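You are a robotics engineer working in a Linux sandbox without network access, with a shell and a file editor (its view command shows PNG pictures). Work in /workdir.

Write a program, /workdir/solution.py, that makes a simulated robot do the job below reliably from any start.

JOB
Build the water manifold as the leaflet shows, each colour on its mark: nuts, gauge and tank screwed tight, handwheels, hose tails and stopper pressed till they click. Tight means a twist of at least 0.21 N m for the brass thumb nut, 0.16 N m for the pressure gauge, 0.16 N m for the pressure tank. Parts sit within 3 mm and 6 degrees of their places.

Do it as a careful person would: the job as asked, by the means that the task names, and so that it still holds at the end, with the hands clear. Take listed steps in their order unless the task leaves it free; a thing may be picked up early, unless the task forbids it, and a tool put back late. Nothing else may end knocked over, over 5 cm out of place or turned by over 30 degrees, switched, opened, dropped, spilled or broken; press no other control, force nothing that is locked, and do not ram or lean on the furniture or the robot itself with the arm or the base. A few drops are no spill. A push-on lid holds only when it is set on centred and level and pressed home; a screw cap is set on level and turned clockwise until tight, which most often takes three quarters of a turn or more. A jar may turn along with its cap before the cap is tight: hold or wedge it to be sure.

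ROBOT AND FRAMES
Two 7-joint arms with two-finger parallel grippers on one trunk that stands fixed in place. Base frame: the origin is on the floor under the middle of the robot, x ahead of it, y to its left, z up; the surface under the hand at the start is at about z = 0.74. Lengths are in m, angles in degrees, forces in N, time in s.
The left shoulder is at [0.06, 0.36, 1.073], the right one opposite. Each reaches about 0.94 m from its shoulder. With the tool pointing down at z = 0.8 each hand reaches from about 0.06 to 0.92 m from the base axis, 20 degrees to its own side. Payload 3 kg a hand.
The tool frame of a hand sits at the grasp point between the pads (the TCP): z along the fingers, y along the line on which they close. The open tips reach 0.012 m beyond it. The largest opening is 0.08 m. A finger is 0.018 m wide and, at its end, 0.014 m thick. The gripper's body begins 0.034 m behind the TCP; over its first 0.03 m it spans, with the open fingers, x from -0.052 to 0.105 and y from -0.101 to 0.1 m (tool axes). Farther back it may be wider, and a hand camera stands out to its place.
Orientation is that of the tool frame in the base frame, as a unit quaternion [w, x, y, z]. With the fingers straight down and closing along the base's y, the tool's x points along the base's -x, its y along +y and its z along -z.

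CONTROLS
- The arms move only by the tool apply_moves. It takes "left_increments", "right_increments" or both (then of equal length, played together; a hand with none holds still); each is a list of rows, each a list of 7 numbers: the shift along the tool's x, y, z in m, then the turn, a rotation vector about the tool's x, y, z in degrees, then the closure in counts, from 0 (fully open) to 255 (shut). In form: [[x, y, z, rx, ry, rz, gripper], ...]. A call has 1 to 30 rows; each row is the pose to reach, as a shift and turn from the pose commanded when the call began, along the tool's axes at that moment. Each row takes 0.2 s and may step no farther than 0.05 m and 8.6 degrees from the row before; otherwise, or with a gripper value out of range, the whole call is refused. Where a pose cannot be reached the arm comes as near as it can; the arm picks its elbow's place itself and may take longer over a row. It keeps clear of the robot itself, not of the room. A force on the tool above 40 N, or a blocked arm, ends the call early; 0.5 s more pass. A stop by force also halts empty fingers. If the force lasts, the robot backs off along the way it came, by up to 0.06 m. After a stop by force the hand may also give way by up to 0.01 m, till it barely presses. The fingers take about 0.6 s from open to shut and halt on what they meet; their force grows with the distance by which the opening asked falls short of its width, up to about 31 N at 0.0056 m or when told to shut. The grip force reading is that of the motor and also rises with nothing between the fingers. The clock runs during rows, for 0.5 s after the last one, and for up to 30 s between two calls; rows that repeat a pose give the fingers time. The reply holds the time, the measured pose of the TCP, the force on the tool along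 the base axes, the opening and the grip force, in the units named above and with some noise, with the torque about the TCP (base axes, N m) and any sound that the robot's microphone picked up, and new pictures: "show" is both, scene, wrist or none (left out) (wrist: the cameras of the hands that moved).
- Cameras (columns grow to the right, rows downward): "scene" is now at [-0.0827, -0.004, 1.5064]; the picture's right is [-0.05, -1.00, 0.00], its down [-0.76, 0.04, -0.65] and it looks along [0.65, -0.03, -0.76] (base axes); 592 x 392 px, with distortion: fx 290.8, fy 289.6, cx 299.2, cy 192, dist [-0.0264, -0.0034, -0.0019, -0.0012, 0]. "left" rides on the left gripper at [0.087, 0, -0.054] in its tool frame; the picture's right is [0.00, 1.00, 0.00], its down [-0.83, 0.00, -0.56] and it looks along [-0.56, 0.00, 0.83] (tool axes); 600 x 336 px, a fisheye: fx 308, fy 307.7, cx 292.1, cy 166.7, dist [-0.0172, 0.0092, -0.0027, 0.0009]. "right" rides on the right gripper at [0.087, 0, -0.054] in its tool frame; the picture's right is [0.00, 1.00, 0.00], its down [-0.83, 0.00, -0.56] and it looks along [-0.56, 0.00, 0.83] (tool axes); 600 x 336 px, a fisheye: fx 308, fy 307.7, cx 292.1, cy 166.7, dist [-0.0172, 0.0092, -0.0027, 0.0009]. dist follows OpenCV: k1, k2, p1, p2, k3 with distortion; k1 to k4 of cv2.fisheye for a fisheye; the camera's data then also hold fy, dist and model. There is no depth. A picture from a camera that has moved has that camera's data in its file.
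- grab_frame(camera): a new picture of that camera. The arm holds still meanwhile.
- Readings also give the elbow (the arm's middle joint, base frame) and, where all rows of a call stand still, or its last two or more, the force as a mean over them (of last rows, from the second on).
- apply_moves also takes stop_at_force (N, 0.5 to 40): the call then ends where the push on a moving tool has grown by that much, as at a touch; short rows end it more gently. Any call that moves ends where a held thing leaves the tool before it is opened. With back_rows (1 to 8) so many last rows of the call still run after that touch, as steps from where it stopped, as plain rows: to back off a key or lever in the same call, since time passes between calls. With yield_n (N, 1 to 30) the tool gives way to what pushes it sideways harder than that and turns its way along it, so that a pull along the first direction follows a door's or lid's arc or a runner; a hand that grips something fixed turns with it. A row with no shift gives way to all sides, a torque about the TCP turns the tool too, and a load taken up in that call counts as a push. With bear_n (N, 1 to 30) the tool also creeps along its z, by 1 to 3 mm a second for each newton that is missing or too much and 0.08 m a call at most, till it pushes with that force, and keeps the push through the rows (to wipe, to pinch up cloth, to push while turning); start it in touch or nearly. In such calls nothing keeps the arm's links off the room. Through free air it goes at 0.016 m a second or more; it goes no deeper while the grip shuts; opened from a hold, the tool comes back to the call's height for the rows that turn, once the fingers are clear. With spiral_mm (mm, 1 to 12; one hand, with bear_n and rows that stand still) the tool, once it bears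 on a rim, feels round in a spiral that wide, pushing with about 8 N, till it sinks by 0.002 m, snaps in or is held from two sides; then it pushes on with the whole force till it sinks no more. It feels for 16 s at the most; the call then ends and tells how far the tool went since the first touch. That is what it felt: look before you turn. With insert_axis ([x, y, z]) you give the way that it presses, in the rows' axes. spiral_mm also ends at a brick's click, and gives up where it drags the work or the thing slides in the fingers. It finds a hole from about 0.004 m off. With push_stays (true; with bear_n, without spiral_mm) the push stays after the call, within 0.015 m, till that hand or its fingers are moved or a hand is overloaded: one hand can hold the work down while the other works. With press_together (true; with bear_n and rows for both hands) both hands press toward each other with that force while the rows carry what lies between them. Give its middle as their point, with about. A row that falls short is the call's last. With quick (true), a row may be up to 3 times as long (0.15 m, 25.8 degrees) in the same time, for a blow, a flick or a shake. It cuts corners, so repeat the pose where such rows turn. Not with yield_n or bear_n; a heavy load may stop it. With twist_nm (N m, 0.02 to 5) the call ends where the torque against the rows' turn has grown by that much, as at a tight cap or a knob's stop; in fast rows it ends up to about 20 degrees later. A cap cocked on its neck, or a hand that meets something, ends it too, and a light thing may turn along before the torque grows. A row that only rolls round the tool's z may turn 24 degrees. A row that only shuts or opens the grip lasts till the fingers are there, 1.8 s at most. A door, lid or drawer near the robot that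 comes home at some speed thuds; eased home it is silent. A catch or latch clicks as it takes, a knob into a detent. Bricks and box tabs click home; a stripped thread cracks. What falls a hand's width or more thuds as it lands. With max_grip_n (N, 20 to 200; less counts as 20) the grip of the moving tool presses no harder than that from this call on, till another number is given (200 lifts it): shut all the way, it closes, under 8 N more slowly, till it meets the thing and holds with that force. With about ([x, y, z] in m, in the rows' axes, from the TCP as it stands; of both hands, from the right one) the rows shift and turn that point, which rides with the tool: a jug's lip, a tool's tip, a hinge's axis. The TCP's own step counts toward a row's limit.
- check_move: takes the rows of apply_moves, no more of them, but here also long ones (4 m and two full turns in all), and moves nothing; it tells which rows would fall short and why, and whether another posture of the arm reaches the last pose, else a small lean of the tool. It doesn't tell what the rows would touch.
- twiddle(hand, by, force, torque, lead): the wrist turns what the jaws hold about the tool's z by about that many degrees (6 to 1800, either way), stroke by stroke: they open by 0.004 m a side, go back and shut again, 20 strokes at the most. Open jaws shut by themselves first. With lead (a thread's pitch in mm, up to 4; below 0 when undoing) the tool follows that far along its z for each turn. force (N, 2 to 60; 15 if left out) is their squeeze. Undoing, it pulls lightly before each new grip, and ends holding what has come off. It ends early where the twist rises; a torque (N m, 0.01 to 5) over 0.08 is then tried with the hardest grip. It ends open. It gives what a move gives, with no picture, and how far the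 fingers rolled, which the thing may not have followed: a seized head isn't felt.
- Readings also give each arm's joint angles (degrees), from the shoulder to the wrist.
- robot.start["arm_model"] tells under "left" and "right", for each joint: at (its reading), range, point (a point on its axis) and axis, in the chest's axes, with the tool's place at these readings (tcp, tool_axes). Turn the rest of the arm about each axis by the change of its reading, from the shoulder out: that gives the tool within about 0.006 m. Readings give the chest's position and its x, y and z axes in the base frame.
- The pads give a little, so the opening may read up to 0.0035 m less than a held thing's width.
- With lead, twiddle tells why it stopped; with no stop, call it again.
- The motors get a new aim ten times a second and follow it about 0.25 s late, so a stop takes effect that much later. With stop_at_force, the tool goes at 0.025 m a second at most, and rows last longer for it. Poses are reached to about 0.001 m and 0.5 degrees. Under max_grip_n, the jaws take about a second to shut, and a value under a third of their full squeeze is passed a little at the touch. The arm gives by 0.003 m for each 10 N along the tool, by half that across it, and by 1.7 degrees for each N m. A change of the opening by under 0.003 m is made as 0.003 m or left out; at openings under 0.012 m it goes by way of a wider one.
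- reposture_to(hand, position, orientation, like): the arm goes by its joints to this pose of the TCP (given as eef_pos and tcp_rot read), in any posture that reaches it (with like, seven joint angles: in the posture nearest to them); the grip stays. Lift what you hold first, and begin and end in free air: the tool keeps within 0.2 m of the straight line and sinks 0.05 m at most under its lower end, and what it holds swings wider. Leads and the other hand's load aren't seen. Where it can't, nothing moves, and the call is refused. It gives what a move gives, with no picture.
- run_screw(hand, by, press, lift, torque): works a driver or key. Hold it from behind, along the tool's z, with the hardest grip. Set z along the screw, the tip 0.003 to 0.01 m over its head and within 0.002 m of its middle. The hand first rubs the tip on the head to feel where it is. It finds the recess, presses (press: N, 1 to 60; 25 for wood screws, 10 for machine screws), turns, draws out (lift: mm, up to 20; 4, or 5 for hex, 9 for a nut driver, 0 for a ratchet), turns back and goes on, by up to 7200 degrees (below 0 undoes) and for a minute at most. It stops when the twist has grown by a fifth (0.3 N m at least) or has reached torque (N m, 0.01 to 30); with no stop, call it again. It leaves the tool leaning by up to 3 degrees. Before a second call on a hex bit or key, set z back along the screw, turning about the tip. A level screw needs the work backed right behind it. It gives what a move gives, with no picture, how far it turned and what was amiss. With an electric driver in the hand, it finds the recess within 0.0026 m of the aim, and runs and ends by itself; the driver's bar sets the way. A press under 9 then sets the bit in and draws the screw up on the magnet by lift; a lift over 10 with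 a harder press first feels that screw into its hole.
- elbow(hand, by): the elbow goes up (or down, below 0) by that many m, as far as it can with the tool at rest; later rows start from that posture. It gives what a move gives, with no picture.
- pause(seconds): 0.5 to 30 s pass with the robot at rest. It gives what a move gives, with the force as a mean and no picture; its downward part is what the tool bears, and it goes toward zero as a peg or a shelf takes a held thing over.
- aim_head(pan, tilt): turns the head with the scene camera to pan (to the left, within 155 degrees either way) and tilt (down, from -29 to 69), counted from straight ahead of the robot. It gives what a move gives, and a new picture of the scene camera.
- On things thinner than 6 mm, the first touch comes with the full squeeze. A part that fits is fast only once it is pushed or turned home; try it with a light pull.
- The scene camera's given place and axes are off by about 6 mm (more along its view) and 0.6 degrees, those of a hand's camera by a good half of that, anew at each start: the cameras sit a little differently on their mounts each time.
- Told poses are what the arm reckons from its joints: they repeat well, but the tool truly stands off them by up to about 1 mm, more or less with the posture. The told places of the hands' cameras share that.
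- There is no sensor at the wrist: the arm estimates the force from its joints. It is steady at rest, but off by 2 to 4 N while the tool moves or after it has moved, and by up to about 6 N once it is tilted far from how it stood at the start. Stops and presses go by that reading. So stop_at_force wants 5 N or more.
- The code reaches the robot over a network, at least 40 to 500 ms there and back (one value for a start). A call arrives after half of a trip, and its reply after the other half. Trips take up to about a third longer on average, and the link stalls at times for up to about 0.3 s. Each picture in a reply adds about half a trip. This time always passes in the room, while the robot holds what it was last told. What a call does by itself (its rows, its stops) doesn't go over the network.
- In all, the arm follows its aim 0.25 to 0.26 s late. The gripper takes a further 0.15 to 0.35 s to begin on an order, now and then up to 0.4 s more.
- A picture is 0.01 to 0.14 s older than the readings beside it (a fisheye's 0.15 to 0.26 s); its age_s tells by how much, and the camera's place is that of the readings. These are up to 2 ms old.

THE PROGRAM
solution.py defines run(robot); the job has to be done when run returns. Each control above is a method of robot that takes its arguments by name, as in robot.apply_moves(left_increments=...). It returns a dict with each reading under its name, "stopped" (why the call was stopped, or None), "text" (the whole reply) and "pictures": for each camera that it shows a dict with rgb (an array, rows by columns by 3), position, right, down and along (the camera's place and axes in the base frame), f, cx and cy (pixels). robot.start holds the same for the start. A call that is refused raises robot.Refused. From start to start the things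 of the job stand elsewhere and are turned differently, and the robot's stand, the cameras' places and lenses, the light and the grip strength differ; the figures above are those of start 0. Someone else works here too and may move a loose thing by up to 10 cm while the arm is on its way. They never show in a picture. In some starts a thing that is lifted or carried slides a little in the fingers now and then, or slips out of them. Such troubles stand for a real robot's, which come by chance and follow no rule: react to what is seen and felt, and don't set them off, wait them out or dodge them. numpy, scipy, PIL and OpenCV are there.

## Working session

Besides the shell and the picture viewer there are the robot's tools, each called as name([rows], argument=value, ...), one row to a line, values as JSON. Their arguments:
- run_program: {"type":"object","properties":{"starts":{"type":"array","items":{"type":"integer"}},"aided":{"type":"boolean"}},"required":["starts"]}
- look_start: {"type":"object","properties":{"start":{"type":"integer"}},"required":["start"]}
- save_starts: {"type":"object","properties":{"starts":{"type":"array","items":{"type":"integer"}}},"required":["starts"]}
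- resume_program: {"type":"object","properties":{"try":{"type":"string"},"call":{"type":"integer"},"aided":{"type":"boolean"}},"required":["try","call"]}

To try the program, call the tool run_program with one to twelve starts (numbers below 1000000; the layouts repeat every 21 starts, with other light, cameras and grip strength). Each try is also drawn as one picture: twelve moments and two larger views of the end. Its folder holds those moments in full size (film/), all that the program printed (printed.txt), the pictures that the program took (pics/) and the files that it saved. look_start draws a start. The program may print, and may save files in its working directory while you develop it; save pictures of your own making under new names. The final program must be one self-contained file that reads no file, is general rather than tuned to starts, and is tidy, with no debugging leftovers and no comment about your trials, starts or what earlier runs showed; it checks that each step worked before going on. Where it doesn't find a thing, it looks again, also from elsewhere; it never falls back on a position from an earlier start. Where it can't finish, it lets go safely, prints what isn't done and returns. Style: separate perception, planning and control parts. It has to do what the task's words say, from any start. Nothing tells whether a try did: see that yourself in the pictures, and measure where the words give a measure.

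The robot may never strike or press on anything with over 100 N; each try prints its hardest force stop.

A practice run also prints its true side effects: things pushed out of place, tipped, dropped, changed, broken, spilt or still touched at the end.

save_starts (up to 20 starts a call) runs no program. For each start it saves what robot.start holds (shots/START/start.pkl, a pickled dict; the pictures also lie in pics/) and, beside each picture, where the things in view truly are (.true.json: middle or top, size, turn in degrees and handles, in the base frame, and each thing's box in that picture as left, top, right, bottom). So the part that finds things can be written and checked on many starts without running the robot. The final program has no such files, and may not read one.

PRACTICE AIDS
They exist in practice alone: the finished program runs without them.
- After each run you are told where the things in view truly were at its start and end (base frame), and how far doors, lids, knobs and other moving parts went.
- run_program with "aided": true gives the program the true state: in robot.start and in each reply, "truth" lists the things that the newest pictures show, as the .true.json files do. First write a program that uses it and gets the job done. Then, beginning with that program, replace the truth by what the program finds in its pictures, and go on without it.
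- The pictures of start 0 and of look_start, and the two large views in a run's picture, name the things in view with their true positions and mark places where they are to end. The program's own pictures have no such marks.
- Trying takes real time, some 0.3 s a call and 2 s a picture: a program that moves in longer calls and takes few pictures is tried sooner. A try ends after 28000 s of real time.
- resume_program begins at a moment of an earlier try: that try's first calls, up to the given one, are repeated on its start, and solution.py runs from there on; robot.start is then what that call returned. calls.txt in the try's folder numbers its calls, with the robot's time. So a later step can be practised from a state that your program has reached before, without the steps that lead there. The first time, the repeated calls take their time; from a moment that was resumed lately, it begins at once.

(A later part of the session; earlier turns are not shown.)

run_program(starts=[22,44,25,28,73,32], aided=true)

```text
start 22: the program ran to its end; ended at 1203 s after 535 calls; force stops 0; side effects: none; picture: runs/023_start22/film.png
truly, at the start (base frame, m): manifold block middle [0.578, 0.023, 0.789], turned -90.0 degrees; valve cartridge middle [0.363, -0.196, 0.77], turned -96.0 degrees; valve cartridge middle [0.567, -0.272, 0.779], turned -57.0 degrees; valve cartridge middle [0.502, 0.426, 0.779], turned 45.0 degrees; valve cartridge middle [0.578, 0.416, 0.779], turned 19.0 degrees; keeper plate middle [0.448, 0.022, 0.759], turned -90.0 degrees; valve handwheel middle [0.417, -0.164, 0.756], turned -165.0 degrees; hose tail middle [0.403, -0.261, 0.759], turned -32.0 degrees; valve handwheel middle [0.501, -0.352, 0.756], turned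 128.0 degrees; hose tail middle [0.652, -0.306, 0.76], turned 77.0 degrees; valve handwheel middle [0.389, 0.147, 0.753], turned -132.0 degrees; hose tail middle [0.402, 0.318, 0.76], turned -95.0 degrees; valve handwheel middle [0.662, 0.434, 0.756], turned 106.0 degrees; blanking stopper middle [0.363, 0.035, 0.749], turned 134.0 degrees; brass thumb nut middle [0.43, 0.416, 0.757], turned -43.0 degrees; brass thumb nut middle [0.561, -0.382, 0.757], turned 104.0 degrees
truly, at the end (base frame, m): manifold block middle [0.58, 0.02, 0.789], turned -90.0 degrees; valve cartridge middle [0.552, 0.046, 0.805], turned -87.0 degrees; valve cartridge middle [0.552, 0.098, 0.805], turned -33.0 degrees; keeper plate middle [0.551, 0.019, 0.809], turned -90.0 degrees; valve handwheel middle [0.552, 0.098, 0.835], turned -137.0 degrees; hose tail middle [0.612, 0.046, 0.806], turned 179.0 degrees; valve handwheel middle [0.552, 0.046, 0.835], turned 132.0 degrees; hose tail middle [0.612, 0.098, 0.806], turned 154.0 degrees; valve handwheel middle [0.553, -0.058, 0.835], turned -75.0 degrees; hose tail middle [0.612, -0.006, 0.806], turned 141.0 degrees; valve handwheel middle [0.553, -0.006, 0.835], turned 57.0 degrees; blanking stopper middle [0.612, -0.058, 0.794], turned 110.0 degrees; brass thumb nut middle [0.551, 0.154, 0.82], turned 174.0 degrees; brass thumb nut middle [0.553, -0.114, 0.82], turned 60.0 degrees; pressure gauge middle [0.611, 0.154, 0.812], turned 77.0 degrees; pressure tank middle [0.613, -0.114, 0.843], turned -154.0 degrees
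The manifold is built.

start 44: the program ran to its end; ended at 1262 s after 557 calls; force stops 0; side effects: none; picture: runs/023_start44/film.png
truly, at the start (base frame, m): manifold block middle [0.552, -0.026, 0.789], turned 92.0 degrees; valve cartridge middle [0.584, -0.28, 0.779], turned -11.0 degrees; valve cartridge middle [0.395, -0.197, 0.779], turned -42.0 degrees; valve cartridge middle [0.55, 0.391, 0.779], turned -75.0 degrees; valve cartridge middle [0.434, 0.417, 0.779], turned 47.0 degrees; keeper plate middle [0.425, 0.005, 0.759], turned -92.0 degrees; valve handwheel middle [0.493, -0.291, 0.756], turned -94.0 degrees; hose tail middle [0.52, -0.407, 0.759], turned -168.0 degrees; valve handwheel middle [0.37, -0.376, 0.756], turned 139.0 degrees; hose tail middle [0.414, -0.267, 0.759], turned 74.0 degrees; valve handwheel middle [0.39, 0.314, 0.756], turned -32.0 degrees; hose tail middle [0.5, 0.278, 0.76], turned -124.0 degrees; valve handwheel middle [0.662, 0.421, 0.754], turned -18.0 degrees; blanking stopper middle [0.358, 0.136, 0.749], turned 157.0 degrees; brass thumb nut middle [0.703, 0.335, 0.757], turned -112.0 degrees; brass thumb nut middle [0.669, -0.396, 0.757], turned 30.0 degrees
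truly, at the end (base frame, m): manifold block middle [0.55, -0.029, 0.789], turned 93.0 degrees; valve cartridge middle [0.577, -0.001, 0.805], turned -79.0 degrees; keeper plate middle [0.578, -0.027, 0.809], turned -88.0 degrees; valve handwheel middle [0.582, -0.106, 0.835], turned -92.0 degrees; hose tail middle [0.522, -0.108, 0.806], turned -157.0 degrees; valve handwheel middle [0.58, -0.054, 0.835], turned -166.0 degrees; hose tail middle [0.519, -0.056, 0.806], turned -153.0 degrees; valve handwheel middle [0.577, -0.001, 0.835], turned -29.0 degrees; hose tail middle [0.517, -0.004, 0.806], turned 125.0 degrees; valve handwheel middle [0.575, 0.051, 0.835], turned -143.0 degrees; blanking stopper middle [0.515, 0.048, 0.794], turned -102.0 degrees; brass thumb nut middle [0.572, 0.107, 0.82], turned -164.0 degrees; brass thumb nut middle [0.584, -0.161, 0.82], turned 16.0 degrees; pressure gauge middle [0.524, -0.164, 0.812], turned 28.0 degrees; pressure tank middle [0.512, 0.104, 0.843], turned -148.0 degrees
The manifold is built.

start 25: the program ran to its end; ended at 1347 s after 588 calls; force stops 0; side effects: none; picture: runs/023_start25/film.png
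truly, at the start (base frame, m): manifold block middle [0.605, -0.11, 0.789], turned -90.0 degrees; valve cartridge middle [0.793, -0.495, 0.755], turned 86.0 degrees; valve cartridge middle [0.747, -0.425, 0.779], turned 167.0 degrees; valve cartridge middle [0.522, 0.285, 0.779], turned 89.0 degrees; valve cartridge middle [0.633, 0.108, 0.779], turned -141.0 degrees; keeper plate middle [0.475, -0.11, 0.759], turned -90.0 degrees; valve handwheel middle [0.418, -0.411, 0.753], turned 44.0 degrees; hose tail middle [0.69, -0.43, 0.759], turned -168.0 degrees; valve handwheel middle [0.499, -0.45, 0.756], turned -145.0 degrees; hose tail middle [0.503, -0.306, 0.759], turned 179.0 degrees; valve handwheel middle [0.449, 0.284, 0.756], turned 72.0 degrees; hose tail middle [0.412, 0.027, 0.75], turned 88.0 degrees; valve handwheel middle [0.474, 0.089, 0.756], turned -6.0 degrees; blanking stopper middle [0.57, 0.292, 0.758], turned -176.0 degrees; brass thumb nut middle [0.625, 0.183, 0.757], turned -93.0 degrees; brass thumb nut middle [0.597, -0.491, 0.757], turned -130.0 degrees
truly, at the end (base frame, m): manifold block middle [0.603, -0.112, 0.789], turned -89.0 degrees; valve cartridge middle [0.575, -0.087, 0.805], turned 132.0 degrees; valve cartridge middle [0.575, -0.035, 0.805], turned -165.0 degrees; valve cartridge middle [0.576, -0.138, 0.805], turned -174.0 degrees; keeper plate middle [0.575, -0.113, 0.809], turned -90.0 degrees; valve handwheel middle [0.575, -0.087, 0.835], turned -153.0 degrees; hose tail middle [0.635, -0.086, 0.806], turned -151.0 degrees; valve handwheel middle [0.575, -0.035, 0.835], turned -54.0 degrees; hose tail middle [0.634, -0.034, 0.806], turned -172.0 degrees; valve handwheel middle [0.577, -0.19, 0.835], turned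 6.0 degrees; hose tail middle [0.636, -0.138, 0.806], turned 127.0 degrees; valve handwheel middle [0.576, -0.138, 0.835], turned -30.0 degrees; blanking stopper middle [0.636, -0.19, 0.794], turned 122.0 degrees; brass thumb nut middle [0.573, 0.021, 0.82], turned 162.0 degrees; brass thumb nut middle [0.577, -0.247, 0.82], turned -53.0 degrees; pressure gauge middle [0.633, 0.022, 0.812], turned -51.0 degrees
The manifold is built.

start 28: the program ran to its end; ended at 324 s after 161 calls; force stops 0; side effects: none; picture: runs/023_start28/film.png
truly, at the start (base frame, m): manifold block middle [0.605, -0.06, 0.789], turned -90.0 degrees; valve cartridge middle [0.508, -0.519, 0.756], turned -40.0 degrees; valve cartridge middle [0.769, -0.415, 0.77], turned -76.0 degrees; valve cartridge middle [0.427, 0.35, 0.779], turned -131.0 degrees; valve cartridge middle [0.591, 0.243, 0.779], turned 118.0 degrees; keeper plate middle [0.475, -0.06, 0.759], turned -90.0 degrees; valve handwheel middle [0.658, -0.437, 0.756], turned -74.0 degrees; hose tail middle [0.475, -0.411, 0.759], turned -99.0 degrees; valve handwheel middle [0.419, -0.335, 0.754], turned 172.0 degrees; hose tail middle [0.434, -0.434, 0.759], turned -108.0 degrees; valve handwheel middle [0.418, 0.063, 0.753], turned -50.0 degrees; hose tail middle [0.399, 0.106, 0.75], turned -134.0 degrees; valve handwheel middle [0.511, 0.195, 0.756], turned 14.0 degrees; blanking stopper middle [0.68, 0.344, 0.758], turned 111.0 degrees; brass thumb nut middle [0.581, 0.372, 0.75], turned -149.0 degrees; brass thumb nut middle [0.697, -0.49, 0.75], turned -99.0 degrees
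truly, at the end (base frame, m): manifold block middle [0.605, -0.06, 0.789], turned -90.0 degrees; valve cartridge middle [0.578, -0.034, 0.805], turned 81.0 degrees; valve cartridge middle [0.577, 0.018, 0.805], turned -42.0 degrees; valve cartridge middle [0.578, -0.138, 0.805], turned -170.0 degrees; valve cartridge middle [0.576, -0.086, 0.805], turned 77.0 degrees; keeper plate middle [0.578, -0.061, 0.809], turned -90.0 degrees; valve handwheel middle [0.658, -0.437, 0.756], turned -74.0 degrees; hose tail middle [0.475, -0.411, 0.759], turned -99.0 degrees; valve handwheel middle [0.419, -0.335, 0.754], turned 172.0 degrees; hose tail middle [0.434, -0.434, 0.759], turned -108.0 degrees; valve handwheel middle [0.418, 0.063, 0.753], turned -50.0 degrees; hose tail middle [0.399, 0.106, 0.75], turned -134.0 degrees; valve handwheel middle [0.511, 0.195, 0.756], turned 14.0 degrees; blanking stopper middle [0.68, 0.344, 0.758], turned 111.0 degrees; brass thumb nut middle [0.581, 0.372, 0.749], turned -149.0 degrees; brass thumb nut middle [0.697, -0.49, 0.75], turned -99.0 degrees
Stopped: too many setbacks (dev).
The left hand could not get clear: the arm cannot get there.
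Not done: thumb nut at -134 mm along the block; thumb nut at +134 mm along the block; blue hose tail at -78 mm along the block; blue hose tail at -26 mm along the block; red hose tail at +26 mm along the block; blanking stopper at +78 mm along the block; blue handwheel at -78 mm along the block; blue handwheel at -26 mm along the block; red handwheel at +26 mm along the block; red handwheel at +78 mm along the block; pressure gauge at -134 mm along the block; pressure tank at +134 mm along the block.

start 73: the program ran to its end; ended at 1287 s after 596 calls; force stops 0; side effects: none; picture: runs/023_start73/film.png
truly, at the start (base frame, m): manifold block middle [0.555, -0.06, 0.789], turned -90.0 degrees; valve cartridge middle [0.641, -0.523, 0.755], turned -13.0 degrees; valve cartridge middle [0.413, -0.475, 0.779], turned 34.0 degrees; valve cartridge middle [0.518, 0.394, 0.756], turned -14.0 degrees; valve cartridge middle [0.584, 0.315, 0.779], turned 150.0 degrees; keeper plate middle [0.425, -0.06, 0.759], turned -90.0 degrees; valve handwheel middle [0.4, -0.257, 0.756], turned 47.0 degrees; hose tail middle [0.577, -0.345, 0.759], turned -112.0 degrees; valve handwheel middle [0.359, -0.129, 0.75], turned -8.0 degrees; hose tail middle [0.357, -0.338, 0.75], turned 173.0 degrees; valve handwheel middle [0.358, -0.008, 0.748], turned -12.0 degrees; hose tail middle [0.413, 0.32, 0.76], turned -59.0 degrees; valve handwheel middle [0.643, 0.33, 0.756], turned 156.0 degrees; blanking stopper middle [0.49, 0.198, 0.758], turned 152.0 degrees; brass thumb nut middle [0.394, 0.131, 0.757], turned 37.0 degrees; brass thumb nut middle [0.715, -0.478, 0.75], turned -48.0 degrees
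truly, at the end (base frame, m): manifold block middle [0.555, -0.057, 0.789], turned -90.0 degrees; valve cartridge middle [0.528, -0.031, 0.805], turned 61.0 degrees; valve cartridge middle [0.528, 0.02, 0.805], turned 75.0 degrees; valve cartridge middle [0.528, -0.083, 0.805], turned 99.0 degrees; keeper plate middle [0.528, -0.057, 0.809], turned -90.0 degrees; valve handwheel middle [0.528, 0.02, 0.835], turned 96.0 degrees; hose tail middle [0.587, 0.021, 0.806], turned -170.0 degrees; valve handwheel middle [0.528, -0.031, 0.835], turned -55.0 degrees; hose tail middle [0.587, -0.031, 0.806], turned -89.0 degrees; valve handwheel middle [0.528, -0.083, 0.835], turned -60.0 degrees; hose tail middle [0.588, -0.083, 0.806], turned 147.0 degrees; valve handwheel middle [0.528, -0.135, 0.835], turned 126.0 degrees; blanking stopper middle [0.588, -0.135, 0.794], turned 129.0 degrees; brass thumb nut middle [0.527, 0.077, 0.82], turned 50.0 degrees; brass thumb nut middle [0.528, -0.191, 0.82], turned -54.0 degrees; pressure gauge middle [0.587, 0.077, 0.812], turned -36.0 degrees
The manifold is built.

start 32: the program ran to its end; ended at 1321 s after 555 calls; force stops 0; side effects: none; picture: runs/023_start32/film.png
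truly, at the start (base frame, m): manifold block middle [0.505, -0.11, 0.789], turned -90.0 degrees; valve cartridge middle [0.583, -0.513, 0.779], turned 73.0 degrees; valve cartridge middle [0.481, -0.503, 0.779], turned -154.0 degrees; valve cartridge middle [0.436, 0.132, 0.779], turned -14.0 degrees; valve cartridge middle [0.377, 0.307, 0.779], turned -37.0 degrees; keeper plate middle [0.375, -0.11, 0.759], turned -90.0 degrees; valve handwheel middle [0.309, -0.325, 0.75], turned 15.0 degrees; hose tail middle [0.538, -0.504, 0.759], turned 110.0 degrees; valve handwheel middle [0.422, -0.459, 0.756], turned 90.0 degrees; hose tail middle [0.399, -0.387, 0.759], turned 124.0 degrees; valve handwheel middle [0.438, 0.304, 0.756], turned -170.0 degrees; hose tail middle [0.523, 0.325, 0.752], turned 28.0 degrees; valve handwheel middle [0.569, 0.224, 0.756], turned -79.0 degrees; blanking stopper middle [0.621, 0.295, 0.758], turned 80.0 degrees; brass thumb nut middle [0.345, 0.245, 0.757], turned -47.0 degrees; brass thumb nut middle [0.362, -0.503, 0.757], turned -48.0 degrees
truly, at the end (base frame, m): manifold block middle [0.504, -0.108, 0.789], turned -90.0 degrees; valve cartridge middle [0.476, -0.081, 0.805], turned 135.0 degrees; valve cartridge middle [0.477, -0.03, 0.805], turned -95.0 degrees; valve cartridge middle [0.476, -0.134, 0.805], turned -26.0 degrees; keeper plate middle [0.475, -0.108, 0.809], turned -90.0 degrees; valve handwheel middle [0.476, -0.081, 0.835], turned 73.0 degrees; hose tail middle [0.536, -0.082, 0.806], turned -164.0 degrees; valve handwheel middle [0.477, -0.03, 0.835], turned -167.0 degrees; hose tail middle [0.537, -0.03, 0.806], turned 178.0 degrees; valve handwheel middle [0.476, -0.186, 0.835], turned 126.0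 degrees; hose tail middle [0.536, -0.134, 0.806], turned 145.0 degrees; valve handwheel middle [0.476, -0.134, 0.835], turned -112.0 degrees; blanking stopper middle [0.535, -0.186, 0.794], turned 153.0 degrees; brass thumb nut middle [0.475, -0.241, 0.82], turned -82.0 degrees; brass thumb nut middle [0.477, 0.027, 0.82], turned -51.0 degrees; pressure gauge middle [0.537, 0.026, 0.812], turned -103.0 degrees
The manifold is built.
```

```bash
cd /workdir; ls; wc -l dev/src/*; tail -60 runs/023_start28/log.txt
```

```text
dev
pics
runs
sheet.py
shots
solution.py
start0
v
    18 dev/src/00_head.py
   168 dev/src/10_geometry.py
   245 dev/src/20_shapes.py
   390 dev/src/30_views.py
   348 dev/src/40_scene.py
   517 dev/src/50_planning.py
   614 dev/src/60_control.py
  2300 total
 110   207 aim L  (0.577 -0.084 0.847) spin 180 tilt 0 open 0 cost 3
 112   209 block ag 0.99 n 473 [-0.16  0.03  0.03] -0.01
 112   209 slot red cartridge at +26 mm along the block ag 0.33 n 31 share 0.69 [ 0.    0.08 -0.22]
 112   209 ===== red cartridge at +78 mm along the block real 448
 112   209 aim L red cartridge t1 y49 (0.427 0.351 0.797) spin -135 tilt 0 open 27 cost 7
 114   213 confirm red cartridge ag 0.73 share 0.73 shift [ 0.14 -0.05 -0.01]
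 114   213 pick L red cartridge t0 y35 (0.427 0.351 0.794) spin -135 tilt 0 open 27 cost 6
 120   221 aim L  (0.578 -0.136 0.820) spin -175 tilt 0 open 25 cost 6
 122   226 load red cartridge firm 0.46 slid 0.46 ag 0.63 n 38 was [-0.54  0.   45.34] [-0. -0. -1.] is [-0.85 -0.75 44.91] [ 0.  0. -1.]
 122   226 block ag 1.00 n 383 [ 0.23 -0.35  0.22] -0.04
 123   228 load red cartridge firm 0.42 slid 0.55 ag 0.67 n 41 was [-0.85 -0.75 44.91] [ 0.  0. -1.] is [-0.65 -0.83 44.99] [-0.  0. -1.]
 123   228 block ag 0.99 n 356 [ 0.22 -0.04  0.1 ] -0.04
 124   229 height 4.2 entered -24.0 off [-0.17  0.17]
 125   233 height -24.1 entered -24.0 off [ 0.42 -0.19]
 125   233 height -24.1 entered -24.0 off [ 0.42 -0.19]
 125   233 height -24.1 entered -24.0 off [ 0.42 -0.19]
 126   235 aim L  (0.578 -0.136 0.847) spin -170 tilt 0 open 0 cost 4
 128   237 block ag 0.98 n 365 [-0.31  0.43 -0.1 ] 0.02
 128   237 slot red cartridge at +78 mm along the block ag 0.33 n 31 share 0.73 [ 0.01 -0.04 -1.66]
 128   237 ===== keeper plate at +0 mm along the block real 501
 128   237 aim R keeper plate t0 y-90 (0.474 -0.058 0.767) spin 90 tilt 7 open 48 cost 12
 132   246 confirm keeper plate ag 0.82 share 0.98 shift [-1.37 -1.13 -0.08]
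 132   246 pick R keeper plate t0 y-150 (0.473 -0.059 0.769) spin 90 tilt 7 open 48 cost 11
 138   255 aim R  (0.576 -0.058 0.819) spin 90 tilt 7 open 46 cost 4
 140   257 load keeper plate firm 0.41 slid 0.38 ag 0.74 n 92 was [-0.33  0.73 11.97] [-0.   -0.12 -0.99] is [-0.9   1.68 13.19] [ 0.01 -0.13 -0.99]
 140   257 block ag 0.99 n 121 [-1.91  0.29 -0.61] -0.2
 141   259 load keeper plate firm 0.43 slid 0.37 ag 0.71 n 90 was [-0.9   1.68 13.19] [ 0.01 -0.13 -0.99] is [-1.32  1.26 13.41] [ 0.01 -0.13 -0.99]
 141   259 block ag 1.00 n 123 [ 0.57 -0.22  0.25] -0.05
 142   261 load keeper plate firm 0.36 slid 0.34 ag 0.80 n 103 was [-1.32  1.26 13.41] [ 0.01 -0.13 -0.99] is [-1.92  1.16 13.52] [ 0.01 -0.13 -0.99]
 142   261 block ag 1.00 n 124 [-0.06 -0.01  0.1 ] -0.01
 144   264 height 40.6 entered 8.0 off [ 0.27 -0.38]
 145   268 height 7.2 entered 8.0 off [ 0.27 -0.14]
 145   268 height 7.2 entered 8.0 off [ 0.27 -0.14]
 145   268 height 7.2 entered 8.0 off [ 0.27 -0.14]
 146   270 aim R  (0.576 -0.057 0.823) spin 90 tilt 0 open 0 cost 2
 148   272 block ag 0.99 n 179 [-0.1  -0.51 -0.26] 0.07
 148   272 slot keeper plate at +0 mm along the block ag 0.21 n 35 share 0.50 [ 0.21 -0.17 -1.72]
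 148   272 ===== thumb nut at -134 mm along the block real 581
 148   272 aim L thumb nut t15 y92 (0.579 0.376 0.763) spin 62 tilt 15 open 45 cost 16
 152   283 confirm thumb nut ag 0.68 share 0.89 shift [ 0.02 -0.1  -0.01]
 152   283 pick L thumb nut t15 y76 (0.581 0.375 0.763) spin 106 tilt 15 open 45 cost 12
 152   283 SETBACK the arm cannot get there
 153   286 aim L thumb nut t15 y76 (0.581 0.375 0.763) spin 121 tilt 15 open 45 cost 12
 153   286 SETBACK the arm cannot get there
 154   291 aim L thumb nut t15 y76 (0.580 0.375 0.763) spin 32 tilt 12 open 45 cost 15
 154   291 SETBACK the arm cannot get there
 155   295 aim L thumb nut t15 y76 (0.579 0.375 0.764) spin 47 tilt 8 open 45 cost 16
 155   295 SETBACK the arm cannot get there
 156   300 aim L thumb nut t15 y76 (0.580 0.374 0.757) spin 90 tilt 4 open 45 cost 17
 156   300 SETBACK the arm cannot get there
 157   304 aim L thumb nut t15 y76 (0.581 0.375 0.763) spin -61 tilt 12 open 45 cost 17
 157   304 SETBACK the arm cannot get there
 158   310 aim L thumb nut t15 y76 (0.580 0.375 0.763) spin -148 tilt 12 open 45 cost 17
 158   310 SETBACK the arm cannot get there
 159   315 aim L thumb nut t15 y76 (0.580 0.375 0.765) spin 61 tilt 15 open 45 cost 18
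 159   315 SETBACK the arm cannot get there
 160   319 aim L thumb nut t15 y76 (0.581 0.375 0.764) spin 105 tilt 8 open 45 cost 18
 160   319 SETBACK the arm cannot get there
 161   324 aim L thumb nut t15 y76 (0.580 0.374 0.765) spin 76 tilt 15 open 45 cost 18
 161   324 SETBACK the arm cannot get there
```

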